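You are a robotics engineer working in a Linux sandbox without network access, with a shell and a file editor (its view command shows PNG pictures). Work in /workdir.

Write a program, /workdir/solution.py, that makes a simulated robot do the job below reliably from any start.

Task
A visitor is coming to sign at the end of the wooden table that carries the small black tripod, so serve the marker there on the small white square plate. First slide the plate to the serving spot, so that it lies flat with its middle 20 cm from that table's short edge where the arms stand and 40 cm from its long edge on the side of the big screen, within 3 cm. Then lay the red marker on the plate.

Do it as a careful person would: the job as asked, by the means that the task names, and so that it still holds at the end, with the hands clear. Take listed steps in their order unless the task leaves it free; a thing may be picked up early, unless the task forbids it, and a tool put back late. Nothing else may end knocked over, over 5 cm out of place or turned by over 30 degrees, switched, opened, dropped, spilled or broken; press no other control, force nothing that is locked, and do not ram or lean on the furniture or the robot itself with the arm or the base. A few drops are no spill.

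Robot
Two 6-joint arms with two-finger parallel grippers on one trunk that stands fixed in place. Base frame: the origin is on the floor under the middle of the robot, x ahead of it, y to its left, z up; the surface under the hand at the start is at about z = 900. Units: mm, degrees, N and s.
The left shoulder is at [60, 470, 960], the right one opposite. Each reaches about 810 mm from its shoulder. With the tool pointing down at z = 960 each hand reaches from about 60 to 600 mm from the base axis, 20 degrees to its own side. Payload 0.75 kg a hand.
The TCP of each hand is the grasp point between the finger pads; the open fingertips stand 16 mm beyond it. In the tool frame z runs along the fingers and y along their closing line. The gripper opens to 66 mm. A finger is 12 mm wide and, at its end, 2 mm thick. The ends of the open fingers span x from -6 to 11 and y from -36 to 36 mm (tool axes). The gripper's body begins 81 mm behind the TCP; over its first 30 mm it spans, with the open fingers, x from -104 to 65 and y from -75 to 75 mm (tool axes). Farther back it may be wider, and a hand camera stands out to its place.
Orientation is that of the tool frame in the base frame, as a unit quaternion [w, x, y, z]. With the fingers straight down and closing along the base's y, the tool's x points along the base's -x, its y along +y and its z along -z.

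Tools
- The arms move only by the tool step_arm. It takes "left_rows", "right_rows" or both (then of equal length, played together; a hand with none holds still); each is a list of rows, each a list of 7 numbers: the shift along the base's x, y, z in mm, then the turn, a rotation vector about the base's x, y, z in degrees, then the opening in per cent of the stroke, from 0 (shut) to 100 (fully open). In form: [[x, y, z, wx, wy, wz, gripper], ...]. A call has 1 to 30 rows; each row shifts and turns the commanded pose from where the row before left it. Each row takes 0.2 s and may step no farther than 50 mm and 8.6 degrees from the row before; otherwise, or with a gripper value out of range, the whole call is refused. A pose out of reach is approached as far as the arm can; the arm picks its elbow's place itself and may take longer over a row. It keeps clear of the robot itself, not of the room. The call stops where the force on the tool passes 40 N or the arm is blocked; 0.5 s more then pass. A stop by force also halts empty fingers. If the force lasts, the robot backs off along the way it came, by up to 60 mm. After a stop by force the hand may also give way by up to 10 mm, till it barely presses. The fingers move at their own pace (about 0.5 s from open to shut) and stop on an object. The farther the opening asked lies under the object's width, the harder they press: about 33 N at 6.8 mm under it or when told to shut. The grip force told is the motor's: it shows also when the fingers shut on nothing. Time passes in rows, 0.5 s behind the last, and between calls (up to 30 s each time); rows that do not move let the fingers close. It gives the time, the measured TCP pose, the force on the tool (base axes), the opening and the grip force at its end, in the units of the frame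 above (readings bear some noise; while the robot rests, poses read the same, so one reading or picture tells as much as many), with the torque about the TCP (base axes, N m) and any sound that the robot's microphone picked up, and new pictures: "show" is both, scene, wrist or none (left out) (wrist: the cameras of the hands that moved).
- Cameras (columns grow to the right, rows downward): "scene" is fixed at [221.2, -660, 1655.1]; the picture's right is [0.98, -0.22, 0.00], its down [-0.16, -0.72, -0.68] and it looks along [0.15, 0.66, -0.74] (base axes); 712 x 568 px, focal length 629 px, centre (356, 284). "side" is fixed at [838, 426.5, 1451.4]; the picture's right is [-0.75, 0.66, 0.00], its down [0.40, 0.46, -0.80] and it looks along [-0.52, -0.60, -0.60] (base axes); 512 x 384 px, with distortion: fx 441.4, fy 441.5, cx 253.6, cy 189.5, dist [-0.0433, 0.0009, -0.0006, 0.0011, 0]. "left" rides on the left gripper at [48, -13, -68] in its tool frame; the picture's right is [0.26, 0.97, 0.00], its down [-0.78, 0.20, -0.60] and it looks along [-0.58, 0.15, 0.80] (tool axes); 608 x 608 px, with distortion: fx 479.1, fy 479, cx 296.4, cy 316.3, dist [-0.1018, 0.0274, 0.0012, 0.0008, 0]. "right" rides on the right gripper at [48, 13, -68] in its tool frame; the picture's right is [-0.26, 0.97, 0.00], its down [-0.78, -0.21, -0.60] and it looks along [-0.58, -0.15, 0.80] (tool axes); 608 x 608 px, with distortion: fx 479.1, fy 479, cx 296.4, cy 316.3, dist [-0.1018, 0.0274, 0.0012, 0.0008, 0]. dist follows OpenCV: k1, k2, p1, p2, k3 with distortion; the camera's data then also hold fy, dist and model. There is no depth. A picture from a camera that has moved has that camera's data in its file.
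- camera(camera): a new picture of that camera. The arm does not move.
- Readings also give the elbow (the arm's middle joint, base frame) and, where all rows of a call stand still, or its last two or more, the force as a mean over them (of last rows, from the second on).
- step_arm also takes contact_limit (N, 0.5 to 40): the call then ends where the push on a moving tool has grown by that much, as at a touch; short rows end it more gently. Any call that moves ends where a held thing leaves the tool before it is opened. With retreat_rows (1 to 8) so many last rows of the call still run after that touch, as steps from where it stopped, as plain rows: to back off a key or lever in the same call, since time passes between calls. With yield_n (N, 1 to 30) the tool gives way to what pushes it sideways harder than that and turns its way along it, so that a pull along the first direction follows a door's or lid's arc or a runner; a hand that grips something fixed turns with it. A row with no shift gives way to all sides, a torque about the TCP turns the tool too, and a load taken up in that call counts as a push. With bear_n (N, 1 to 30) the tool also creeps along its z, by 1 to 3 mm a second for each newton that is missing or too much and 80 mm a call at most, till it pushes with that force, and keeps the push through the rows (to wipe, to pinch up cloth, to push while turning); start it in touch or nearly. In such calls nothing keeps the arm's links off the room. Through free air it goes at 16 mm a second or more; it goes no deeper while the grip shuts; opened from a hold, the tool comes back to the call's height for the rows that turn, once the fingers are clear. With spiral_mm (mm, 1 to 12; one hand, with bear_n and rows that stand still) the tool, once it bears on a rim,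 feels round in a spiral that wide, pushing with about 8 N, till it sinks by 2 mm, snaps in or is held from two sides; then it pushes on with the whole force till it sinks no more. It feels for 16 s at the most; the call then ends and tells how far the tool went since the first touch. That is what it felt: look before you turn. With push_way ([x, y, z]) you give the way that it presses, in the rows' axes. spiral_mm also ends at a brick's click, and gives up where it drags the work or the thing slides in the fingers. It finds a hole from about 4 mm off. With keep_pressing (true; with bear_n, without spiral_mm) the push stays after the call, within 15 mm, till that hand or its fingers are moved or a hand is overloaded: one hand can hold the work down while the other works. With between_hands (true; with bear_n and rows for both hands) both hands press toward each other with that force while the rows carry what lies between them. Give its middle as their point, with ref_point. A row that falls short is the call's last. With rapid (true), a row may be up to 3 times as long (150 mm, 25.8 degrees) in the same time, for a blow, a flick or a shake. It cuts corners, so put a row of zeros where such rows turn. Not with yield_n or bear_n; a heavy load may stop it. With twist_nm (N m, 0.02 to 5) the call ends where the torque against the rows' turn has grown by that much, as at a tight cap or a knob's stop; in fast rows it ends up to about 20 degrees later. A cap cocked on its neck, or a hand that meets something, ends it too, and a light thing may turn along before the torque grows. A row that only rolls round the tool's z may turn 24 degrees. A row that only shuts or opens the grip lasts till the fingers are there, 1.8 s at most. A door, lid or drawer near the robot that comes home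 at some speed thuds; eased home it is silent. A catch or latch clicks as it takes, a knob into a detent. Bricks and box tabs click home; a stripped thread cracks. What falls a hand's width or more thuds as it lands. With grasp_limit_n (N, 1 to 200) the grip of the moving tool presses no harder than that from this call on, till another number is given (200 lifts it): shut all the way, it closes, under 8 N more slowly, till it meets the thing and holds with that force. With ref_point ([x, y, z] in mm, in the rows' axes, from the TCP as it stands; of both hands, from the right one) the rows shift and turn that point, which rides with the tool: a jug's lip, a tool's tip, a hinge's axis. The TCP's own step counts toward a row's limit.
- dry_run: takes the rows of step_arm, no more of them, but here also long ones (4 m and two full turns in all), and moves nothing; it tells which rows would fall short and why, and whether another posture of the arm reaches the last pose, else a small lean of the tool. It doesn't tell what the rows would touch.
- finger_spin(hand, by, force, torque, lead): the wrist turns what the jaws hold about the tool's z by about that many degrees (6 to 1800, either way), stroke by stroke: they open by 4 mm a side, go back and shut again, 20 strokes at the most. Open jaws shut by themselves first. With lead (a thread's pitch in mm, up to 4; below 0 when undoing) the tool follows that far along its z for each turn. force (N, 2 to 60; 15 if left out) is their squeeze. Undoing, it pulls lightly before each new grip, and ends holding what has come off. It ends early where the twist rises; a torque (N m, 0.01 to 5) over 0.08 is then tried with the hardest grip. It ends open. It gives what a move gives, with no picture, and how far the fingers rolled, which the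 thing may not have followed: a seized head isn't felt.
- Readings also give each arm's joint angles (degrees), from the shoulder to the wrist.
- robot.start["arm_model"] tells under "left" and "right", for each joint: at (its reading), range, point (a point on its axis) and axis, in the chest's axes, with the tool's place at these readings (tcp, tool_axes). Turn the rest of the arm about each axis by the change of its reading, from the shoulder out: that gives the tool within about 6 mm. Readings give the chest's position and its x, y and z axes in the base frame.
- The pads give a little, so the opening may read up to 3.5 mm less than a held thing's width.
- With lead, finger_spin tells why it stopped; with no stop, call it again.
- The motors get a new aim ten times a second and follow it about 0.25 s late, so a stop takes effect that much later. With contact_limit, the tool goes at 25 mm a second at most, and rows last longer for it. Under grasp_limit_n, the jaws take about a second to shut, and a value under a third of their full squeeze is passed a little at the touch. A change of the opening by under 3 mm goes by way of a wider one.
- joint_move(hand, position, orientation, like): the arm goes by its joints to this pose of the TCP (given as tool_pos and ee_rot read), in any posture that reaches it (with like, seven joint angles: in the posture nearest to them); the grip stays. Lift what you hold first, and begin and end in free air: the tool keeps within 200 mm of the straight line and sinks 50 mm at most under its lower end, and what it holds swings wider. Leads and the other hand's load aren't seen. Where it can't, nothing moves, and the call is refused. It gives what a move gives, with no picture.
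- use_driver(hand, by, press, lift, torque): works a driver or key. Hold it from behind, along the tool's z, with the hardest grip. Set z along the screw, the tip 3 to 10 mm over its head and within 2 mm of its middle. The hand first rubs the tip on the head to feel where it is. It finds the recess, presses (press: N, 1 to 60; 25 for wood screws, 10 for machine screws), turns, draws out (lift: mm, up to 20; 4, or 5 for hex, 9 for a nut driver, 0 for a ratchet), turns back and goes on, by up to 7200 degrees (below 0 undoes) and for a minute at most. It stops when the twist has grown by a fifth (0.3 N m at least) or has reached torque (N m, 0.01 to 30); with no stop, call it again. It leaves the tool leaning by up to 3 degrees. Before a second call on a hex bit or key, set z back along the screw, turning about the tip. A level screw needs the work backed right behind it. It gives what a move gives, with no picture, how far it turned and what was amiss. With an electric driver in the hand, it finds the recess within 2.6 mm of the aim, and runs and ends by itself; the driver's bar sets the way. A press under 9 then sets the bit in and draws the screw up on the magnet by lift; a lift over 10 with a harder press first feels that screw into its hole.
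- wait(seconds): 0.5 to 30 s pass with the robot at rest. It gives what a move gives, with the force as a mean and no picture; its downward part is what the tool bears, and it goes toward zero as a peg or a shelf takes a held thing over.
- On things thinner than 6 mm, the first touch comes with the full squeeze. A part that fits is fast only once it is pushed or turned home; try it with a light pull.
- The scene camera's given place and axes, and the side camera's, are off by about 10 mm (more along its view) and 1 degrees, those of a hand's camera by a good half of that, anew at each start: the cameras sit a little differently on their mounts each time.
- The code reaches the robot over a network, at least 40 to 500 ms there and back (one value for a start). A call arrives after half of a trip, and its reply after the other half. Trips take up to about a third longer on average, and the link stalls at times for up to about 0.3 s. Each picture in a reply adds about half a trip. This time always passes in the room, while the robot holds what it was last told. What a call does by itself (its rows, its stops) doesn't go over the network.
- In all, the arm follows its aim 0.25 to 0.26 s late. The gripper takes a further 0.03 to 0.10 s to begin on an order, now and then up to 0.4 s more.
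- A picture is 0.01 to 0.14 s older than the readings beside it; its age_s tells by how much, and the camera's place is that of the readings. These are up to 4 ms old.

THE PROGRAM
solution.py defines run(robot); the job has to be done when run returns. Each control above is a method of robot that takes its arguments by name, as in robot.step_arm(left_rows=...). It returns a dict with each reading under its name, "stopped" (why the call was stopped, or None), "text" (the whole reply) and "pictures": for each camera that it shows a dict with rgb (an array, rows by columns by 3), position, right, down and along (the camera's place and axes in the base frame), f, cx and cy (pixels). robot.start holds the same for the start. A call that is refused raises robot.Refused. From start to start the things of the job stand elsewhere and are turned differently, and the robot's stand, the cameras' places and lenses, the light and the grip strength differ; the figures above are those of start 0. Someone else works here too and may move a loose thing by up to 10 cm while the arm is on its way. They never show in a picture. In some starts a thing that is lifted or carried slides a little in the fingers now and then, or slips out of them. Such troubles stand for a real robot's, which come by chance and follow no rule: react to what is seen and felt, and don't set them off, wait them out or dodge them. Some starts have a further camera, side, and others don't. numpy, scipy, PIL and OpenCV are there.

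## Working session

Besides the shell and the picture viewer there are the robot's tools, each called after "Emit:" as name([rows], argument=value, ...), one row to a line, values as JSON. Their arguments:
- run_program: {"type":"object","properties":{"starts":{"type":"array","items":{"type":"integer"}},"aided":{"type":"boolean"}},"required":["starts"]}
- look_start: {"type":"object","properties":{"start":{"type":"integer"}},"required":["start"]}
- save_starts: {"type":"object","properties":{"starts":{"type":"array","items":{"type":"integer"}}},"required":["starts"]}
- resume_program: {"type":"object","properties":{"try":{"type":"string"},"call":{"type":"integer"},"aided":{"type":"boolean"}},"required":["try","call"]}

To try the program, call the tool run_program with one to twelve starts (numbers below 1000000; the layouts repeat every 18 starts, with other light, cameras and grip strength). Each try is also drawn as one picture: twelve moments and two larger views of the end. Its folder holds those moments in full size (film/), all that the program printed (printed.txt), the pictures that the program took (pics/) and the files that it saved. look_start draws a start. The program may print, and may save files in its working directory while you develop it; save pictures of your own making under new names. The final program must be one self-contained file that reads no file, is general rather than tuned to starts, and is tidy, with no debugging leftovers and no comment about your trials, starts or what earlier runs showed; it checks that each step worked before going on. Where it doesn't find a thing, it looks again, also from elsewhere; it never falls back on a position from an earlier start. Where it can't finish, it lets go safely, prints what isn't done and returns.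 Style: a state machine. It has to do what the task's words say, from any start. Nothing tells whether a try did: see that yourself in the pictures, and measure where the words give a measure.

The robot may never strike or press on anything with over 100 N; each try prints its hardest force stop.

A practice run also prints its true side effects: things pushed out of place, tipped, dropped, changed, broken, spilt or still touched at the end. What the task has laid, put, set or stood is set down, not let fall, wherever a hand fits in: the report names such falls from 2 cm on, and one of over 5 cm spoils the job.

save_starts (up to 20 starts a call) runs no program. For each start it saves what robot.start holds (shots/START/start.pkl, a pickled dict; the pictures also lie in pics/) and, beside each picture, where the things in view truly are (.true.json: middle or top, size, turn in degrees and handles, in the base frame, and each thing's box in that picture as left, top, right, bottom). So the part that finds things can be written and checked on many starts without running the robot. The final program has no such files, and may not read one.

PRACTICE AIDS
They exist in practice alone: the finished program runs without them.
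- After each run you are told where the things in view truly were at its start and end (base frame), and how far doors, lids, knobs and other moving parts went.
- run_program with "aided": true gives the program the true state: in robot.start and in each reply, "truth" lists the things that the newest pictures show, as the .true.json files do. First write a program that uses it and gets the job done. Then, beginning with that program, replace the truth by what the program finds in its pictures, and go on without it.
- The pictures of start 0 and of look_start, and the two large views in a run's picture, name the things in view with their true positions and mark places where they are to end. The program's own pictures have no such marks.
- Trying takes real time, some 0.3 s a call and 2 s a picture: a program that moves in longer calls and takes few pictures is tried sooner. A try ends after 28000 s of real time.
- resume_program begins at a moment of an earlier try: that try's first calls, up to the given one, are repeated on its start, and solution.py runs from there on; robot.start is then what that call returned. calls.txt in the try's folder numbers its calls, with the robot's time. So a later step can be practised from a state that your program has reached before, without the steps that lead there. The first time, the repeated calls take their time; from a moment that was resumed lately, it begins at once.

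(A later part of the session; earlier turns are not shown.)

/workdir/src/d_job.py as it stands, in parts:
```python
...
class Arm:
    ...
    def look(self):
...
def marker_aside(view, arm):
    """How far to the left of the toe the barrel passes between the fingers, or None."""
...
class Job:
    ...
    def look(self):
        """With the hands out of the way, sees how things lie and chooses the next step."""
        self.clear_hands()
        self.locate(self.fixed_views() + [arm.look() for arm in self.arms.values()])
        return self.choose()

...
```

View /workdir/pics/t.png

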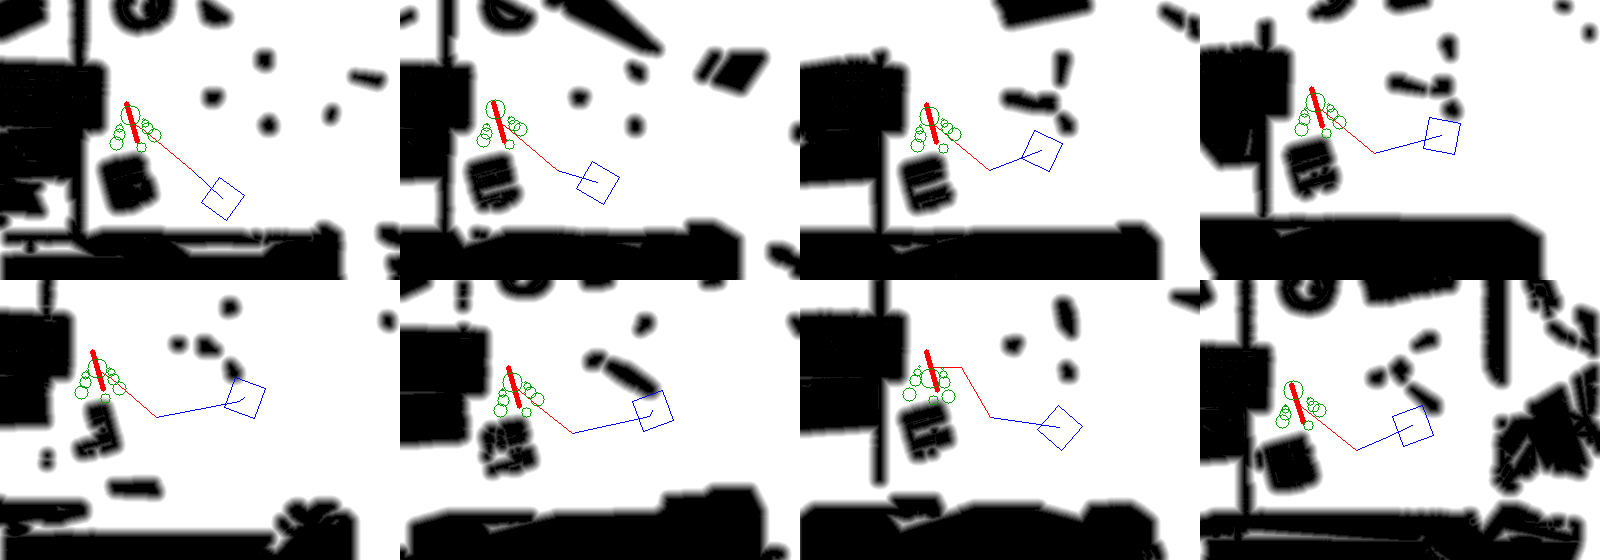

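```bash
cd /workdir && ls && wc -l src/* && cat src/a_vision.py
```

```text
__pycache__
build.sh
clean.py
ev1.py
ev2.py
ev3.py
ev4.py
exp1.py
exp2.py
explib.py
geo.py
mont.py
pics
runs
shots
sight.pkl
solution.py
src
start0
t.py
  315 src/a_vision.py
   63 src/b_survey.py
  163 src/c_plan.py
  387 src/d_job.py
   37 src/z_debug.py
  965 total
"""Slide the white plate to the serving spot, then lay the red marker on it.

The fixed cameras measure the table, the plate and the marker; the hand cameras guide the fingers
over the last centimetres. Lengths are in mm and angles in degrees, in the robot's base frame.
"""
from collections import Counter, namedtuple
from itertools import product

import cv2
import numpy as np
from scipy.optimize import least_squares
from scipy.spatial.transform import Rotation

# The job: the spot lies this far from the table's short edge at the robot and from its long edge
# on the side of the big screen, which is the robot's right.
FROM_NEAR_EDGE, FROM_SCREEN_EDGE = 200.0, 400.0
PLATE_TOLERANCE = 14.0    # leaves the rest of the allowed 30 mm to the cameras' error
MARKER_TOLERANCE = 22.0   # from the plate's middle

# The things.
TABLE_Z = 900.0
PLATE_SIDE, PLATE_THICKNESS = 95.0, 6.0
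PLATE_Z = TABLE_Z + PLATE_THICKNESS
BARREL_LENGTH, CAP_LENGTH, MARKER_RADIUS = 90.0, 30.0, 7.5
MARKER_HALF = (BARREL_LENGTH + CAP_LENGTH) / 2
CLUTTER_HEIGHT = 42.0
SEARCH_AREA = ((120.0, 960.0), (-680.0, 520.0))   # x range, y range

# The robot. The toe is the fingertips' lowest corner when the hand leans, in tool axes.
SHOULDER = {"left": np.array([60.0, 470.0, 960.0]), "right": np.array([60.0, -470.0, 960.0])}
SIDE = {"left": 1, "right": -1}
WRIST_REACH, WRIST_TO_TCP = 596.0, 200.0
FULL_OPENING = 66.0
TOE = np.array([10.0, 0.0, 16.0])
UP = np.array([0.0, 0.0, 1.0])

Plate = namedtuple("Plate", "centre yaw")
Marker = namedtuple("Marker", "centre yaw ends")   # yaw runs from cap to tail; ends of the barrel
Sighting = namedtuple("Sighting", "view near_edge screen_edge plate marker")


# -------------------------------------------------------------------------------- geometry


def direction(angle):
    return np.array([np.cos(np.radians(angle)), np.sin(np.radians(angle))])


def bearing(vector):
    return float(np.degrees(np.arctan2(vector[1], vector[0])))


def wrap(angle, period=360.0):
    return (angle + period / 2) % period - period / 2


def distance(a, b):
    """Distance as seen from above."""
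    return float(np.linalg.norm(np.asarray(a)[:2] - np.asarray(b)[:2]))


def at_height(xy, z):
    xy = np.asarray(xy, float)[..., :2]
    return np.concatenate([xy, np.broadcast_to(z, xy.shape[:-1])[..., None]], -1)


def grid(x_range, y_range, step):
    xs, ys = np.arange(*x_range, step), np.arange(*y_range, step)
    return np.stack(np.meshgrid(xs, ys, indexing="ij"), -1)


def around(point, radius):
    return tuple((c - radius, c + radius) for c in point[:2])


def main_axes(points):
    """The mean of the points and their directions of spread, the widest first."""
    middle = points.mean(0)
    return middle, np.linalg.svd(points - middle, full_matrices=False)[2]


def attitude(heading, lean):
    """Tool axes for fingers that close level and lean from straight down toward the heading."""
    (ch, sh), (cl, sl) = direction(heading), direction(lean)
    return np.array([[-cl * ch, -sh, sl * ch], [-cl * sh, ch, sl * sh], [-sl, 0.0, -cl]])


# ---------------------------------------------------------------------------------- seeing


class View:
    """One picture with the place of its camera."""

    def __init__(self, name, picture):
        self.name = name
        self.rgb = np.asarray(picture["rgb"], np.float32) + 1
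        self.position = np.array(picture["position"], float)
        self.axes = np.array([picture[k] for k in ("right", "down", "along")], float).T
        self.focal = np.array([picture["f"], picture.get("fy", picture["f"])], float)
        self.middle = np.array([picture["cx"], picture["cy"]], float)
        self.dist = np.array(picture.get("dist", np.zeros(5)), float)
        self.wood_warmth, self.wood_light = self._wood_colour()

    def _wood_colour(self):
        rgb = self.rgb[::4, ::4].reshape(-1, 3)
        total = rgb.sum(1)
        warmth = (rgb[:, 0] - rgb[:, 2]) / total
        wood = (total > 0.6 * np.percentile(total, 97)) & (warmth > 0.1)
        if wood.mean() < 0.02:
            return 0.2, float(np.percentile(total, 90))
        return float(np.median(warmth[wood])), float(np.median(total[wood]))

    def correct(self, change):
        """Shifts the camera by change[:3] and turns it by change[3:]."""
        self.position = self.position + change[:3]
        self.axes = Rotation.from_rotvec(change[3:], degrees=True).as_matrix() @ self.axes

    def pixels(self, points):
        local = (points - self.position) @ self.axes
        depth = np.maximum(local[..., 2], 1e-3)
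        x, y = local[..., 0] / depth, local[..., 1] / depth
        outside = x * x + y * y > 1.5
        x, y = np.where(outside, 0, x), np.where(outside, 0, y)
        r2 = x * x + y * y
        k1, k2, p1, p2, k3 = self.dist
        radial = 1 + r2 * (k1 + r2 * (k2 + r2 * k3))
        bent = np.stack([x * radial + 2 * p1 * x * y + p2 * (r2 + 2 * x * x),
                         y * radial + 2 * p2 * x * y + p1 * (r2 + 2 * y * y)], -1)
        return np.where(outside[..., None], -10.0, bent * self.focal + self.middle)

    def colours(self, cells, z):
        """The colours of a two-dimensional array of places at one height, and which are seen."""
        uv = self.pixels(at_height(cells, z)).astype(np.float32)
        height, width = self.rgb.shape[:2]
        seen = np.all((uv >= 1) & (uv <= [width - 2, height - 2]), -1)
        rgb = cv2.remap(self.rgb, uv[..., 0], uv[..., 1], cv2.INTER_LINEAR,
                        borderMode=cv2.BORDER_REPLICATE)
        return rgb, seen

    def shades(self, cells, z):
        """Warmth (red over blue) and lightness, both 1 on average wood, and which are seen."""
        rgb, seen = self.colours(cells, z)
        total = rgb.sum(-1)
        warmth = (rgb[..., 0] - rgb[..., 2]) / total
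        return warmth / self.wood_warmth, total / self.wood_light, seen

    def red(self, cells, z):
        rgb, seen = self.colours(cells, z)
        r, g, b = np.moveaxis(rgb, -1, 0)
        return seen & (r > 1.6 * g) & (r - g > 30) & (abs(g - b) < 0.22 * (r - b))

    def white_and_other(self, cells, z):
        """How much each place is plate and how much it is not; hidden places are neither."""
        warmth, light, seen = self.shades(cells, z)
        shown = (seen & (light > 0.5) & ~self.red(cells, z)).astype(np.float32)
        white = shown * np.clip((0.7 - warmth) / 0.3, 0, 1) * np.clip((light - 0.5) / 0.2, 0, 1)
        return white, shown - white


def square_masks(yaw, step):
    """Masks of the plate's face and of a band round it."""
    reach = step * np.ceil(0.9 * PLATE_SIDE / step)
    cells = grid(*around((step / 4, step / 4), reach + step / 4), step)
    out = np.maximum(abs(cells @ direction(yaw)), abs(cells @ direction(yaw + 90))) - PLATE_SIDE / 2
    face = np.clip(0.5 - out / step, 0, 1)
    band = np.clip(0.5 - (out - 14) / step, 0, 1) - face
    return face / face.sum(), band / face.sum()


def find_plate(view, area=SEARCH_AREA):
    """Fits a white square that has wood round it. A part of it may be hidden."""
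    step = 3.0
    cells = grid(*area, step)
    images = view.white_and_other(cells, PLATE_Z)
    best = None
    for yaw in range(0, 90, 5):
        sums = [cv2.filter2D(image, -1, mask, borderType=cv2.BORDER_CONSTANT)
                for image, mask in product(images, square_masks(yaw, step))]
        white_face, white_band, other_face, other_band = sums
        score = white_face - 2 * other_face - 2 * white_band + 0.3 * other_band
        k = np.unravel_index(np.argmax(score), score.shape)
        if best is None or score[k] > best[0]:
            best = score[k], Plate(cells[k], float(yaw)), [s[k] for s in sums]
    _, plate, (white_face, white_band, other_face, other_band) = best
    if white_face < 0.45 or other_face > 0.3 * white_face or white_band > 0.5 * other_band:
        return None
    return plate


def plate_outline(view, plate):
    """Points on each of the plate's four sides, as this view shows them."""
    sides = []
    across = np.arange(-12.0, 12.1, 0.5)
    for yaw in plate.yaw + np.arange(0, 360, 90):
        out, along = direction(yaw), direction(yaw + 90)
        rim = plate.centre + out * PLATE_SIDE / 2 + np.arange(-32.0, 33, 4)[:, None] * along
        faces_camera = (view.position[:2] - rim[0]) @ out > 0
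        z = PLATE_Z - faces_camera * PLATE_THICKNESS / 2
        warmth, light, seen = view.shades(rim[:, None] + across[:, None] * out, z)
        inner, outer = warmth[:, :8].mean(1), warmth[:, -8:].mean(1)
        clear = seen.all(1) & (light.min(1) > 0.4) & (outer - inner > 0.3)
        white = (outer[:, None] - warmth) / np.maximum(outer - inner, 0.3)[:, None]
        offset = across[0] - 0.25 + 0.5 * np.clip(2 * white - 0.5, 0, 1).sum(1)
        sides.append(at_height(rim + offset[:, None] * out, z)[clear])
    return sides


def find_marker(view, area=SEARCH_AREA, rests_on=TABLE_Z):
    """Finds the red barrel, and which of its ends bears the black cap."""
    step, z = 1.5, rests_on + MARKER_RADIUS
    cells = grid(*area, step)
    red = cv2.morphologyEx(view.red(cells, z).astype(np.uint8), cv2.MORPH_CLOSE, np.ones((3, 3)))
    _, labels, stats, _ = cv2.connectedComponentsWithStats(red)
    for k in 1 + np.argsort(-stats[1:, cv2.CC_STAT_AREA])[:4]:
        spots = cells[labels == k]
        if len(spots) * step ** 2 < 300:
            break
        middle, (axis, side) = main_axes(spots)
        along, across = (spots - middle) @ axis, (spots - middle) @ side
        if not 7 < np.sqrt(12) * across.std() < 32 or np.sum(abs(across) < 3) < 20:
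            continue
        ends = middle + np.percentile(along[abs(across) < 3], [0.5, 99.5])[:, None] * axis
        outward = np.arange(6.0, 20, 2)[:, None] * axis
        _, light, seen = view.shades(np.stack([ends[0] - outward, ends[1] + outward]), z)
        darkness = np.where(seen, light < 0.4, 0.5).mean(1)
        if darkness[1] > darkness[0]:
            ends, axis, seen = ends[::-1], -axis, seen[::-1]
        # The outline belongs to the barrel's skin, not to its axis: undo that parallax.
        to_camera = view.position - at_height(ends, z)
        ahead = to_camera[:, :2] @ axis
        shift = ahead * MARKER_RADIUS / np.sqrt((to_camera ** 2).sum(1) - ahead ** 2)
        ends = ends + np.array([shift[0], -abs(shift[1])])[:, None] * axis
        whole = seen[:, 0]
        if not whole.any() or not 0.7 < distance(*ends) / BARREL_LENGTH < 1.3:
            continue
        centres = ends + np.array([[MARKER_HALF - CAP_LENGTH], [-MARKER_HALF]]) * axis
        return Marker(centres[whole].mean(0), bearing(axis), ends if whole.all() else None)
    return None


def find_edge(view, outward):
    """Points on the straight edge of the table top that faces about this bearing, or None."""
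    step, strip, gap = 2.0, 3, 30
    centre, span = np.mean(SEARCH_AREA, 1), np.ptp(SEARCH_AREA, axis=1) / 2
    depth, length = abs(direction(outward)) @ span, abs(direction(outward + 90)) @ span
    local = grid((-0.2 * depth, depth), (-length, length), step)[:, ::4]
    inner, outer = slice(None, -2 * strip), slice(2 * strip, None)
    best = None
    for angle in outward + np.arange(-12.0, 12.1, 1.0):
        cells = centre + local[..., :1] * direction(angle) + local[..., 1:] * direction(angle + 90)
        warmth, light, seen = view.shades(cells, TABLE_Z)
        wood = seen & (warmth > 0.55) & (light > 0.7)
        changes = (warmth[outer] < 0.6 * warmth[inner]) | (light[outer] < 0.85 * light[inner])
        wood_beyond = np.cumsum(wood[::-1], 0)[::-1][strip + gap:]
        wood_beyond = np.pad(wood_beyond, ((0, gap - strip), (0, 0)))
        ends = wood[inner] & seen[outer] & changes & (wood_beyond < 15)
        score = np.convolve(ends.sum(1) - (wood_beyond > 40).sum(1), np.ones(5) / 5, "same")
        k = int(np.argmax(score))
        if best is None or score[k] > best[0]:
            best = score[k], cells[k + strip][ends[k]], direction(angle)
    score, points, out = best
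    points = trace_edge(view, points, out) if score >= 12 else None
    if points is None:
        return None
    # From outside, the slab's darker side shows as well: the top ends at the inner step.
    slant = (view.position[:2] - points.mean(0)) @ out / (view.position[2] - TABLE_Z)
    if slant > 0.05:
        inward = np.arange(2.0, 75 * slant + 12)
        light = view.shades(points[:, None] - inward[:, None] * out, TABLE_Z)[1]
        gain = np.median(light[:, 8:] / light[:, :-8], 0)
        peak = int(np.argmax(gain))
        if peak > 0 and gain[peak] > 1.12:
            points = trace_edge(view, points - inward[peak + 4] * out, out)
    return None if points is None else at_height(points, TABLE_Z)


def trace_edge(view, points, out):
    """Moves points onto the nearest step in colour and keeps those that lie on one line."""
    if len(points) < 12:
        return None
    across = np.arange(-7.0, 7.1, 0.5)
    rgb, _ = view.colours(points[:, None] + across[:, None] * out, TABLE_Z)
    change = np.linalg.norm(rgb[:, 4:] - rgb[:, :-4], axis=-1) ** 4 + 1e-6
    kept = points = points + (change @ across[2:-2] / change.sum(1))[:, None] * out
    for limit in (4.0, 2.5, 1.5):
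        middle, (_, normal) = main_axes(kept)
        kept = points[abs((points - middle) @ normal) < limit]
        if len(kept) < 12:
            return None
    return kept


def mount_error(view, tcp, axes, opening):
    """How far a hand camera sits from its stated place, in tool axes, judged by where it sees
    the two fingertips. None unless both stand out clearly."""
    dark = cv2.GaussianBlur(view.rgb.sum(2), (0, 0), 1.0) < 0.5 * view.wood_light
    _, labels = cv2.connectedComponents(dark.astype(np.uint8))
    tips, found = [], []
    for sign in (-1, 1):
        tip = tcp + axes @ (TOE + [0, sign * (opening / 2 + 1), 0])
        expected = view.pixels(tip)
        inside = view.pixels(tip + axes @ [-4, 2 * sign, -14])
        column, row = np.clip(inside, 0, np.array(dark.shape[::-1]) - 1).astype(int)
        finger = np.argwhere(dark & (labels == labels[row, column]))[:, ::-1]
        finger = finger[np.linalg.norm(finger - expected, axis=1) < 120]
        if len(finger) == 0:
            return None
        forward = (expected - inside) / np.linalg.norm(expected - inside) + [0, -1]
        tips.append(tip)
        found.append(finger[np.argmax(finger @ forward)])
    fit = least_squares(lambda shift: (view.pixels(np.array(tips) - shift) - found).ravel(),
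                        np.zeros(3))
    if abs(fit.fun).max() > 6 or np.linalg.norm(fit.x) > 18:
        return None
    return axes.T @ fit.x
```

```bash
cd /workdir && cat src/b_survey.py src/c_plan.py
```

```text
def line_ends(points):
    """Two points that stand for a straight run of points."""
    middle, axes = main_axes(points)
    return middle + np.std((points - middle) @ axes[0]) * np.array([[-1.0], [1.0]]) * axes[0]


def solve_survey(sightings):
    """Corrects the cameras until they agree on one square-cornered table, one square plate and
    one marker. Returns the serving spot and each camera's correction, or None."""
    near = [s.near_edge for s in sightings if s.near_edge is not None]
    screen = [s.screen_edge for s in sightings if s.screen_edge is not None]
    plates = [s.plate for s in sightings if s.plate]
    markers = [s.marker for s in sightings if s.marker]
    if not (near and screen and plates):
        return None
    marker = markers[0] if markers else Marker(np.zeros(2), 0.0, None)
    # Unknowns: x, y and turn of the spot, of the plate and of the marker; then for each view a
    # shift, a turn and how much blur swells the plate.
    of_spot, of_plate, of_marker = range(3)
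    guess = np.r_[near[0][:, 0].mean() + FROM_NEAR_EDGE, screen[0][:, 1].mean() + FROM_SCREEN_EDGE,
                  0.0, plates[0].centre, plates[0].yaw, marker.centre, marker.yaw,
                  np.zeros(7 * len(sightings))]
    spread = [np.full(9, 300.0)]
    # A measurement says: these points lie so far from that thing's middle, along this bearing.
    measurements = []
    for k, (view, near_edge, screen_edge, plate, pen) in enumerate(sightings):
        spread.append([6, 6, 6, 2, 2, 2, 0.6] if view.name in SHOULDER
                      else [10, 10, 10, 0.8, 0.8, 0.8, 0.6])
        found = []
        if near_edge is not None:
            found.append((line_ends(near_edge), of_spot, 180, FROM_NEAR_EDGE, 1.0))
        if screen_edge is not None:
            found.append((line_ends(screen_edge), of_spot, -90, FROM_SCREEN_EDGE, 1.0))
        if plate:
            first = 90 * round((plate.yaw - plates[0].yaw) / 90)
            found += [(line_ends(points), of_plate, first + 90 * side, PLATE_SIDE / 2, 0.6)
                      for side, points in enumerate(plate_outline(view, plate)) if len(points) >= 6]
        if pen and pen.ends is not None and abs(wrap(pen.yaw - marker.yaw)) < 30:
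            ends = at_height(pen.ends, TABLE_Z + MARKER_RADIUS)
            found += [(ends, of_marker, 90, 0.0, 1.5),
                      (ends[:1], of_marker, 0, CAP_LENGTH - MARKER_HALF, 3.0),
                      (ends[1:], of_marker, 0, MARKER_HALF, 3.0)]
        measurements += [(k, *point, *rest) for points, *rest in found for point in points]
    spread, rows = np.concatenate(spread), np.array(measurements)
    which, points, thing = rows[:, 0].astype(int), rows[:, 1:4], rows[:, 4].astype(int)
    turn, offset, error = rows[:, 5:].T
    cameras = np.array([s.view.position for s in sightings])[which]

    def misfit(unknown):
        pose, change = unknown[:9].reshape(3, 3)[thing], unknown[9:].reshape(-1, 7)[which]
        origin = cameras + change[:, :3]
        rays = Rotation.from_rotvec(change[:, 3:6], degrees=True).apply(points - cameras)
        hits = origin + rays * ((points[:, 2] - origin[:, 2]) / rays[:, 2])[:, None]
        reached = ((hits[:, :2] - pose[:, :2]) * direction(pose[:, 2] + turn).T).sum(1)
        off = (reached - offset - change[:, 6] * (thing == of_plate)) / error
        return np.r_[off / (1 + (off / 3) ** 2) ** 0.25, (unknown - guess) / spread]

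    fit = least_squares(misfit, guess, x_scale="jac")
    if fit.cost > 45:
        return None
    return fit.x[:2], {s.view.name: c[:6] for s, c in zip(sightings, fit.x[9:].reshape(-1, 7))}


# -------------------------------------------------------------------------------- planning

Hold = namedtuple("Hold", "hand heading lean opening")
Slide = namedtuple("Slide", "hold route")
# The toe grips so far ahead of the marker's middle; the marker is laid at another heading.
Pick = namedtuple("Pick", "hold toe ahead lay_heading")


class Clutter:
    """How far each place on the table is from the dark things that stand on it."""
    STEP, MARGIN = 3.0, 22.0

    def __init__(self, views, marker):
        cells = grid(*SEARCH_AREA, self.STEP)
        shown = np.zeros(cells.shape[:2], bool)
        free = shown.copy()
        for view in views:
            _, light, seen = view.shades(cells, TABLE_Z + 5)
            dark = cv2.dilate((seen & (light < 0.5)).astype(np.uint8), np.ones((3, 3))) > 0
            shown |= seen
            free |= seen & ~dark
        if marker:
            along, across = ((cells - marker.centre) @ direction(marker.yaw + a) for a in (0, 90))
            free |= (abs(along) < MARKER_HALF + 12) & (abs(across) < MARKER_RADIUS + 10)
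        self.room = self.STEP * cv2.distanceTransform((free | ~shown).astype(np.uint8),
                                                      cv2.DIST_L2, 5)

    def gaps(self, balls):
        """Clearance of balls (x, y, z, radius) from the clutter."""
        index = np.rint((balls[:, :2] - np.array(SEARCH_AREA)[:, 0]) / self.STEP).astype(int)
        beside = self.room[tuple(np.clip(index, 0, np.array(self.room.shape) - 1).T)]
        above = balls[:, 2] - TABLE_Z - CLUTTER_HEIGHT
        return np.where(above > 0, np.hypot(beside, above), beside) - balls[:, 3]

    def crowding(self, balls):
        """0 for balls that keep well clear, 1 for each that just touches."""
        return float(np.sum(np.clip(1 - self.gaps(balls) / self.MARGIN, 0, None) ** 2))


def hand_balls(hold, toe):
    """Balls round the low parts of a hand: camera, mount, fingers and the ends of their rail."""
    half = hold.opening / 2
    finger = [(5, half + 2, 12, 5), (8, half + 6, -8, 12), (14, half + 10, -36, 18),
              (10, 58, -96, 22)]
    balls = np.array([(53, -14 * SIDE[hold.hand], -75, 15), (-80, 0, -110, 30)] +
                     [(x, sign * y, z, r) for x, y, z, r in finger for sign in (-1, 1)], float)
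    balls[:, :3] = toe + (balls[:, :3] - TOE) @ attitude(hold.heading, hold.lean).T
    return balls


def within_reach(hold, toe):
    wrist = toe - attitude(hold.heading, hold.lean) @ (TOE + [0, 0, WRIST_TO_TCP])
    arm = wrist - SHOULDER[hold.hand]
    return (np.linalg.norm(arm) < WRIST_REACH and np.linalg.norm(arm[:2]) > 170
            and abs(wrap(hold.heading - bearing(arm))) < 105)


def plan_route(clutter, start, end, balls_at):
    """The least crowded way from start to end, straight or by one corner, and its crowding.
    balls_at(place, share of the way) gives what travels along it."""
    corners = [start + r * direction(a) for r in (20, 45, 90) for a in range(0, 360, 30)]
    best = None
    for corner in [(start + end) / 2] + corners:
        first, length = distance(start, corner), distance(start, corner) + distance(corner, end)
        cost = 0.0
        for gone in np.linspace(0, length, int(length / 12) + 2):
            place = [np.interp(gone, [0, first, length], c) for c in zip(start, corner, end)]
            cost += clutter.crowding(balls_at(np.array(place), gone / max(length, 1.0)))
        if best is None or cost + length / 25 < best[0]:
            best = cost + length / 25, [corner, end], cost
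    return best[1:]


def plan_slide(clutter, plate, spot):
    """Chooses the hand and its lean for pressing on the plate, and the plate's way."""
    ends = [at_height(p, PLATE_Z) for p in (plate.centre, spot)]
    options = []
    for hand, turn, lean in product(SHOULDER, range(-30, 31, 10), range(25, 49, 3)):
        hold = Hold(hand, bearing(ends[1] - SHOULDER[hand]) + turn, lean, 24.0)
        if all(within_reach(hold, toe) for toe in ends):
            crowding = sum(clutter.crowding(hand_balls(hold, toe)) for toe in ends)
            options.append((lean / 10 + (turn / 20) ** 2 + 2 * crowding, hold))
    if not options:
        return None
    hold = min(options)[1]
    rim = np.array([direction(plate.yaw + a) * PLATE_SIDE / 2 + direction(plate.yaw + a + 90) * s
                    for a in range(0, 360, 90) for s in np.arange(-3, 3) * PLATE_SIDE / 6])

    def balls_at(place, _):
        return np.vstack([np.column_stack([at_height(place + rim, PLATE_Z), np.zeros(len(rim))]),
                          hand_balls(hold, at_height(place, PLATE_Z))])

    return Slide(hold, plan_route(clutter, plate.centre, spot, balls_at)[0])


def plan_pick(clutter, marker, plate):
    """Chooses a grip on the barrel from which the marker can also be laid on the plate. At the
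    edge of the arm's reach the fingers come down askew and turn the marker as they shut."""
    options = []
    for hand, lean in product(SHOULDER, range(15, 49, 3)):
        on_plate = at_height(plate.centre, PLATE_Z)
        radial = bearing(on_plate - SHOULDER[hand])
        lays = []
        for turn in range(-60, 61, 10):
            hold = Hold(hand, radial + turn, lean, 30.0)
            if within_reach(hold, on_plate):
                off_diagonal = wrap(hold.heading - plate.yaw - 45, 90)
                lays.append(((turn / 45) ** 2 + (off_diagonal / 45) ** 2
                             + 3 * clutter.crowding(hand_balls(hold, on_plate)), hold.heading))
        if not lays:
            continue
        lay_cost, lay_heading = min(lays)
        for flip, askew, tailward in product((0, 180), range(-35, 36, 5), (-20, -10, 0, 10, 25)):
            toe = at_height(marker.centre + tailward * direction(marker.yaw), TABLE_Z)
            ahead = -tailward if flip else tailward
            hold = Hold(hand, wrap(marker.yaw + flip + askew), lean, FULL_OPENING)
            lay_toe = on_plate + at_height(ahead * direction(lay_heading), 0.0)
            if not (within_reach(hold, toe)
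                    and within_reach(hold._replace(heading=lay_heading), lay_toe)):
                continue
            for opening in (FULL_OPENING, 54.0, 42.0):
                hold = hold._replace(opening=opening)
                along, across = abs(direction(askew))
                slack = opening / 2 * along - 15 * across - MARKER_RADIUS
                cost = (lay_cost + ((lean - 21) / 15) ** 2 + (askew / 15) ** 2 + (tailward / 18) ** 2
                        + (10 / max(slack, 1.0)) ** 2 + 3 * clutter.crowding(hand_balls(hold, toe)))
                options.append((cost, Pick(hold, toe, ahead, lay_heading)))
    return min(options, key=lambda option: option[0])[1] if options else None


def plan_carry(clutter, pick, end, height):
    """The way of the held marker's grip to the plate, and how crowded it is."""
    turn = wrap(pick.lay_heading - pick.hold.heading)

    def balls_at(place, share):
        hold = pick.hold._replace(heading=pick.hold.heading + share * turn, opening=15.0)
        toe = at_height(place, TABLE_Z + height)
        load = [(*(place + (s - pick.ahead) * direction(hold.heading)), toe[2], MARKER_RADIUS)
                for s in np.linspace(-MARKER_HALF, MARKER_HALF, 7)]
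        return np.vstack([load, hand_balls(hold, toe)])

    return plan_route(clutter, pick.toe[:2], end, balls_at)


def resting_places(hand, cameras, targets):
    """Toe places and headings for an idle hand, those that hide the targets least first."""
    options = []
    for rank, inward in enumerate((35, 0, -40)):
        heading = -SIDE[hand] * inward
        toe = at_height(SHOULDER[hand][:2] + 320 * direction(heading), TABLE_Z + 160)
        wrist = toe + 215 * UP
        elbow = at_height(SHOULDER[hand], wrist[2])
        balls = [(toe + 30 * UP, 60), (toe + 115 * UP, 120)]
        balls += [(elbow + share * (wrist - elbow), 75) for share in (0.4, 0.6, 0.8, 1.0)]
        hiding = 0.0
        for camera, target, (centre, radius) in product(cameras, targets, balls):
            sight = at_height(target, TABLE_Z) - camera
            miss = np.linalg.norm(np.cross(centre - camera, sight)) / np.linalg.norm(sight)
            hiding += max(0.0, radius + 30 - miss)
        options.append((hiding + 10 * rank, rank, toe, heading))
    return [option[2:] for option in sorted(options)]
```

```bash
cd /workdir && cat src/d_job.py src/z_debug.py build.sh
```

```text
# ---------------------------------------------------------------------------------- moving


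class Arm:
    """One arm. Its joints are soft, so each move starts from where the toe is read to be."""
    TRAVEL_Z = TABLE_Z + 100

    def __init__(self, robot, hand, readings):
        self.robot, self.hand, self.readings = robot, hand, readings
        self.aim = self.axes        # the commanded tool axes
        self.opening = FULL_OPENING
        self.mount = None           # the camera's mounting error, once measured

    @property
    def tcp(self):
        return np.array(self.readings[self.hand + "_tool_pos"], float)

    @property
    def axes(self):
        return Rotation.from_quat(np.roll(self.readings[self.hand + "_ee_rot"], -1)).as_matrix()

    @property
    def toe(self):
        return self.tcp + self.axes @ TOE

    @property
    def width(self):
        return float(self.readings[self.hand + "_grip_width"])

    def step(self, shift=(0, 0, 0), aim=None, pace=35.0, least_rows=1, **options):
        """Shifts the command and turns it to aim, at pace mm a row. False if it was stopped."""
        aim = self.aim if aim is None else aim
        turn = Rotation.from_matrix(aim @ self.aim.T).as_rotvec(degrees=True)
        count = int(np.ceil(max(least_rows, np.linalg.norm(shift) / pace, np.linalg.norm(turn) / 6)))
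        row = [float(v) for v in (*np.divide(shift, count), *(turn / count),
                                  100 * self.opening / FULL_OPENING)]
        for done in range(0, count, 30):
            rows = [row] * min(30, count - done)
            reply = self.robot.step_arm(**{self.hand + "_rows": rows}, **options)
            self.readings.update(reply)
            if reply["stopped"]:
                print(f"The {self.hand} arm was stopped: {reply['stopped']}")
                self.aim = self.axes
                return False
        self.aim = aim
        return True

    def move(self, toe, aim=None, pace=35.0, within=10.0, **options):
        """Brings the toe to a place, making up for what friction holds back."""
        aim = self.aim if aim is None else aim
        shift = toe - aim @ TOE - self.tcp
        for _ in range(4):
            if not self.step(shift, aim, pace, **options):
                return False
            shift, pace = toe - self.toe, min(pace, 10.0)
            if np.linalg.norm(shift) < within:
                break
        return np.linalg.norm(shift) < within + 15

    def rise(self, z, pace=12.0):
        """Goes straight up until the toe is at about this height."""
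        for _ in range(4):
            if self.toe[2] > z - 5:
                break
            if not self.step((z - self.toe[2]) * UP, pace=pace):
                return False
        return self.toe[2] > z - 12

    def travel(self, toe, aim):
        """Goes to a place by way of a height that clears the low things on the table."""
        return (self.rise(self.TRAVEL_Z, 25.0)
                and self.move(at_height(toe, max(toe[2], self.TRAVEL_Z)), aim, within=25.0))

    def press(self, surface):
        """Sinks until it bears lightly. True if that is at the height of the surface."""
        gap = max(self.toe[2] - surface, 0.0)
        rows = min(30, int(10 + gap / 3))
        for _ in range(4):
            before = self.toe[2]
            if not self.step(least_rows=rows, bear_n=2, push_way=[0, 0, -1]):
                return False
            if before - self.toe[2] < 1.0 or self.toe[2] < surface - 20:
                break
            rows = 4
        return abs(self.toe[2] - surface) < 16

    def grip(self, opening, rows=1):
        self.opening = opening
        return self.step(least_rows=rows)

    def holds_marker(self):
        return self.opening < MARKER_RADIUS and 8 < self.width < 2 * MARKER_RADIUS + 7

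    def look(self):
        reply = self.robot.camera(camera=self.hand)
        view = View(self.hand, reply["pictures"][self.hand])
        if self.mount is None and self.width > 20:
            self.mount = mount_error(view, self.tcp, self.axes, self.width)
        if self.mount is not None:
            view.position = view.position + self.axes @ self.mount
        return view


def viewpoint(toe, aim):
    """Where the toe stands back so that the hand camera sees what lies at its goal."""
    return toe + aim @ [20.0, 0.0, -115.0]


def over_plate(view, place):
    """Whether the view shows the plate's face, and no wood, close round this place."""
    white, other = view.white_and_other(grid(*around(place, 20), 2.0), PLATE_Z)
    return white.mean() > 0.12 and other.sum() < 0.2 * white.sum()


def marker_aside(view, arm):
    """How far to the left of the toe the barrel passes between the fingers, or None."""
    ahead, left = (direction(bearing(arm.axes[:, 1]) + a) for a in (-90, 0))
    local = grid((-12, 12), (-arm.width / 2, arm.width / 2), 1.0)
    cells = arm.toe[:2] + local[..., :1] * ahead + local[..., 1:] * left
    red = view.red(cells, arm.toe[2] + MARKER_RADIUS)
    return float(local[..., 1][red].mean()) if red.sum() > 100 else None


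# --------------------------------------------------------------------------------- the job


class Job:
    """A state machine: each state is a method that returns the next one."""
    CARRY_HEIGHT, HOVER_HEIGHT = 24.0, 32.0
    TRIES = {"survey": 6, "look": 30, "search": 8, "reach_plate": 8, "reach_marker": 8}

    def __init__(self, robot):
        self.robot = robot
        readings = dict(robot.start)
        self.arms = {hand: Arm(robot, hand, readings) for hand in SHOULDER}
        self.cameras = {name: np.array(picture["position"], float)
                        for name, picture in robot.start["pictures"].items() if name not in SHOULDER}
        self.visits = Counter()
        self.corrections = {}
        self.spot = self.plate = self.marker = self.clutter = None
        self.plate_served = False
        self.arm = self.slide = self.pick = None
        self.arm_offset = np.zeros(2)   # the working arm's readings less the cameras' measure

    def run(self):
        state = self.survey
        while state:
            self.visits[state.__name__] += 1
            if self.visits[state.__name__] > self.TRIES.get(state.__name__, np.inf):
                state = self.give_up
            try:
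                state = state()
            except self.robot.Refused as refusal:
                print(f"A call was refused: {refusal}")
                state = self.give_up if state != self.give_up else None

    # Helpers.

    def fixed_views(self):
        views = [View(name, self.robot.camera(camera=name)["pictures"][name])
                 for name in self.cameras]
        for view in views:
            view.correct(self.corrections.get(view.name, np.zeros(6)))
        return views

    def clear_hands(self, choice=0):
        """Takes the hands up and back, to where they hide the least (or the next best place)."""
        targets = [thing.centre for thing in (self.plate, self.marker) if thing]
        targets.append(np.mean(SEARCH_AREA, 1) if self.spot is None else self.spot)
        clear = True
        for arm in sorted(self.arms.values(), key=lambda arm: arm.toe[2]):
            places = resting_places(arm.hand, self.cameras.values(), targets)
            toe, heading = places[choice % len(places)]
            if np.linalg.norm(arm.toe - toe) > 30:
                clear &= arm.rise(arm.TRAVEL_Z, 25.0)
                arm.opening = FULL_OPENING
                clear &= arm.travel(toe, attitude(heading, 0))
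        return clear

    def locate(self, views):
        """Finds the plate and the marker, by the fixed cameras where they show them."""

        def agreed(find):
            found = {view: find(view) for view in views}
            fixed = [t for view, t in found.items() if t and view.name in self.cameras]
            things = fixed or [t for t in found.values() if t][:1]
            if not things or distance(things[0].centre, things[-1].centre) > 25:
                return None, found
            return things[0]._replace(centre=np.mean([t.centre for t in things], 0)), found

        self.plate, plates = agreed(find_plate)
        self.marker, markers = agreed(find_marker)
        if self.marker_on_plate(PLATE_SIDE / 2):
            self.marker, markers = agreed(lambda view: find_marker(view, rests_on=PLATE_Z))
        # A hand camera helps to map the clutter once it is lined up with the others.
        lined_up = [view for view in views if view.name in self.cameras]
        for view in views:
            shifts = [thing.centre - seen[view].centre for thing, seen
                      in ((self.plate, plates), (self.marker, markers)) if thing and seen[view]]
            if view.name in SHOULDER and shifts and np.linalg.norm(shifts[0]) < 45:
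                view.position = view.position + at_height(np.mean(shifts, 0), 0.0)
                lined_up.append(view)
        self.clutter = Clutter(lined_up, self.marker)

    def marker_on_plate(self, within):
        return bool(self.plate and self.marker
                    and distance(self.marker.centre, self.plate.centre) < within)

    def release(self, surface):
        """Sets the held marker down below the hand, opens gently and lifts the fingers off."""
        arm = self.arm
        landed = arm.press(surface)
        for opening in (2 * MARKER_RADIUS + 4, 24.0, 32.0):
            arm.grip(opening, rows=2)
        arm.rise(surface + self.HOVER_HEIGHT, pace=5.0)
        return landed

    # States.

    def survey(self):
        """Measures the table's corner, and with it the spot and the cameras' errors."""
        attempt = self.visits["survey"] - 1
        if attempt:
            self.clear_hands(attempt - 1)
        sightings = [Sighting(view, find_edge(view, 180), find_edge(view, -90),
                              find_plate(view), find_marker(view)) for view in self.fixed_views()]
        for arm in self.arms.values():
            view = arm.look()
            sightings.append(Sighting(view, None, None, find_plate(view), find_marker(view)))
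        solved = solve_survey(sightings)
        if not solved:
            return self.survey
        self.spot, self.corrections = solved
        return self.look

    def look(self):
        """With the hands out of the way, sees how things lie and chooses the next step."""
        self.clear_hands()
        self.locate(self.fixed_views() + [arm.look() for arm in self.arms.values()])
        return self.choose()

    def search(self):
        """Looks again with the arms elsewhere."""
        self.clear_hands(self.visits["search"])
        self.locate(self.fixed_views() + [arm.look() for arm in self.arms.values()])
        return self.choose()

    def choose(self):
        if not self.plate:
            return self.search
        error = distance(self.plate.centre, self.spot)
        self.plate_served = error < PLATE_TOLERANCE * (1.5 if self.plate_served else 1.0)
        if not self.plate_served:
            return self.reach_plate
        if not self.marker:
            return self.search
        return self.finish if self.marker_on_plate(MARKER_TOLERANCE) else self.reach_marker

    def reach_plate(self):
        """Puts the fingertips on the plate's middle."""
        self.slide = plan_slide(self.clutter, self.plate, self.spot)
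        if not self.slide:
            return self.search
        hold = self.slide.hold
        self.arm = arm = self.arms[hold.hand]
        aim, centre = attitude(hold.heading, hold.lean), self.plate.centre
        if not arm.travel(viewpoint(at_height(centre, PLATE_Z), aim), aim):
            return self.look
        seen = find_plate(arm.look(), around(centre, 150))
        if not seen or distance(seen.centre, centre) > 40:
            return self.look
        arm.opening = hold.opening
        if not arm.move(at_height(seen.centre, PLATE_Z + self.HOVER_HEIGHT), pace=20.0, within=7.0):
            return self.look
        if not (over_plate(arm.look(), arm.toe) and arm.press(PLATE_Z)
                and over_plate(arm.look(), arm.toe)):
            return self.look
        return self.slide_plate

    def slide_plate(self):
        """Bears lightly on the plate and takes it along to the spot."""
        arm = self.arm
        offset = arm.toe[:2] - self.plate.centre
        for place in self.slide.route + [self.spot] * 3:
            shift = at_height(place + offset - arm.toe[:2], 0.0)
            if np.linalg.norm(shift) < 4:
                continue
            if not (arm.step(shift, pace=6.0, bear_n=2, push_way=[0, 0, -1])
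                    and over_plate(arm.look(), arm.toe)):
                break
        arm.rise(PLATE_Z + self.HOVER_HEIGHT, pace=6.0)
        return self.look

    def reach_marker(self):
        """Brings the open fingers down on both sides of the barrel."""
        self.pick = pick = plan_pick(self.clutter, self.marker, self.plate)
        if not pick:
            return self.search
        self.arm = arm = self.arms[pick.hold.hand]
        surface = PLATE_Z if self.marker_on_plate(PLATE_SIDE / 2) else TABLE_Z
        aim = attitude(pick.hold.heading, pick.hold.lean)
        arm.opening = pick.hold.opening
        if not arm.travel(viewpoint(pick.toe, aim), aim):
            return self.look
        for height in (self.HOVER_HEIGHT + 15, self.HOVER_HEIGHT):
            seen = find_marker(arm.look(), around(self.marker.centre, 150), surface)
            if (not seen or distance(seen.centre, self.marker.centre) > 40
                    or abs(wrap(seen.yaw - self.marker.yaw, 180)) > 15):
                return self.look
            self.arm_offset = seen.centre - self.marker.centre
            if not arm.move(at_height(pick.toe[:2] + self.arm_offset, surface + height),
                            pace=15.0, within=7.0):
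                return self.look
        if marker_aside(arm.look(), arm) is None and False:
            return self.look
        if not arm.press(surface):
            return self.look
        aside = marker_aside(arm.look(), arm)
        if aside is None or abs(aside) > arm.width / 2 - MARKER_RADIUS:
            return self.look
        return self.grasp_marker

    def grasp_marker(self):
        arm = self.arm
        self.arm_offset = arm.toe[:2] - self.pick.toe[:2]
        for opening in (*np.arange(arm.opening - 10, 2 * MARKER_RADIUS, -10), 0.0):
            arm.grip(opening)
        arm.grip(0.0, rows=2)
        if arm.holds_marker() and arm.rise(arm.toe[2] + self.CARRY_HEIGHT, 6.0) and arm.holds_marker():
            return self.carry_marker
        return self.put_back

    def carry_marker(self):
        """Carries it low, so that it could not fall far, until it hangs over the plate."""
        arm, pick = self.arm, self.pick
        end = self.plate.centre + pick.ahead * direction(pick.lay_heading)
        height = self.CARRY_HEIGHT + PLATE_THICKNESS
        (corner, _), crowding = plan_carry(self.clutter, pick, end, height)
        start = pick.toe[:2]
        first = distance(start, corner)
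        length = first + distance(corner, end)
        turn = wrap(pick.lay_heading - pick.hold.heading)
        for gone in np.unique(np.r_[first / 2, first, (first + length) / 2, length]):
            place = [np.interp(gone, [0, first, length], c) for c in zip(start, corner, end)]
            aim = attitude(pick.hold.heading + turn * gone / max(length, 1.0), pick.hold.lean)
            if not (arm.move(at_height(place + self.arm_offset, TABLE_Z + height), aim, pace=12.0,
                             within=7.0 if gone == length else 20.0) and arm.holds_marker()):
                return self.put_back
        return self.lay_marker

    def lay_marker(self):
        arm = self.arm
        if not over_plate(arm.look(), arm.toe):
            return self.put_back
        self.release(PLATE_Z)
        return self.look

    def put_back(self):
        """Sets the marker down where it lay, if it is still in the hand."""
        arm, hold = self.arm, self.pick.hold
        if arm.holds_marker():
            place = at_height(self.pick.toe[:2] + self.arm_offset, arm.toe[2])
            arm.move(place, attitude(hold.heading, hold.lean), pace=12.0)
        if arm.holds_marker():
            self.release(TABLE_Z)
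        else:
            arm.grip(32.0)
        return self.look

    def finish(self):
        print(f"Done: the plate lies {distance(self.plate.centre, self.spot):.0f} mm from the spot, "
              f"the marker {distance(self.marker.centre, self.plate.centre):.0f} mm from its middle.")

    def give_up(self):
        if self.arm and self.arm.holds_marker():
            self.release(TABLE_Z)
        self.clear_hands()
        if not self.plate_served:
            print("Not done: the plate is not known to lie at the serving spot.")
        if not self.marker_on_plate(MARKER_TOLERANCE):
            print("Not done: the marker is not known to lie on the middle of the plate.")


def run(robot):
    Job(robot).run()


import pickle as _pk, functools as _ft
class _Rec:
    def __init__(s,r): s.r=r; s.start=r.start; s.Refused=r.Refused; s.log=[('start',{},r.start)]; s.n=0; s.job=None
    def __getattr__(s,name):
        f=getattr(s.r,name)
        def g(**k):
            o=f(**k); s.n+=1; s.log.append((name,k,o))
            T={t['name']:t for t in o.get('truth',[])}
            tr=' '.join(f"{a}={T[b]['centre']}/{T[b]['yaw']:.0f}" for a,b in(('P','coaster with transfer'),('M','red marker')) if b in T)
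            if name=='step_arm':
                h='left' if 'left_rows' in k else 'right'; rows=np.array(k[h+'_rows'])
                R=Rotation.from_quat(np.roll(o[h+'_ee_rot'],-1)).as_matrix(); toe=np.array(o[h+'_tool_pos'])+R@TOE
                print(f"  {s.n} t={o['time']:.1f} {h[0]} n={len(rows)} d={rows[:,:3].sum(0).round(0)} g={rows[-1,6]:.0f} {'B' if 'bear_n' in k else ''} -> toe={toe.round(1)} F={np.round(o[h+'_force'])} w={o[h+'_grip_width']} {'SOUND' if 'sound' in o['text'] else ''}")
            else: print(f"  {s.n} {name} {k} {tr}")
            return o
        return g
def _trace(name):
    f=globals()[name]
    def g(*a,**k):
        r=f(*a,**k)
        with np.printoptions(precision=1,suppress=True): print('    ',name,getattr(a[0],'name',''),'->',str(r).replace('\n','').replace('array','').replace('np.float64','')[:260])
        return r
    globals()[name]=g
for _n in ['find_plate','find_marker','mount_error','solve_survey','plan_slide','plan_pick','plan_carry','over_plate','marker_aside']: _trace(_n)
for _n in [n for n in vars(Job) if n in 'survey look search reach_plate slide_plate reach_marker grasp_marker carry_marker lay_marker put_back finish give_up confirm scan'.split()]:
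    def _w(f):
        @_ft.wraps(f)
        def g(self): print('STATE',f.__name__); return f(self)
        return g
    setattr(Job,_n,_w(getattr(Job,_n)))
def run(robot):
    np.set_printoptions(suppress=True)
    r=_Rec(robot)
    try: Job(r).run()
    finally: _pk.dump(r.log,open('log.pkl','wb'))
#!/bin/bash
cd /workdir
cat src/a_vision.py src/b_survey.py src/c_plan.py src/d_job.py > clean.py
if [ "$1" = debug ]; then cat clean.py src/z_debug.py > solution.py; else cp clean.py solution.py; fi
python3 -m py_compile solution.py
```

```bash
cd /workdir && python3 - <<'E'
import re
p='src/d_job.py'
s=open(p).read()
s=s.replace("""        if marker_aside(arm.look(), arm) is None and False:
            return self.look
""","")
open(p,'w').write(s)
E
./build.sh debug; ls runs
```

```text
002_start16
003_start0
004_start0
```

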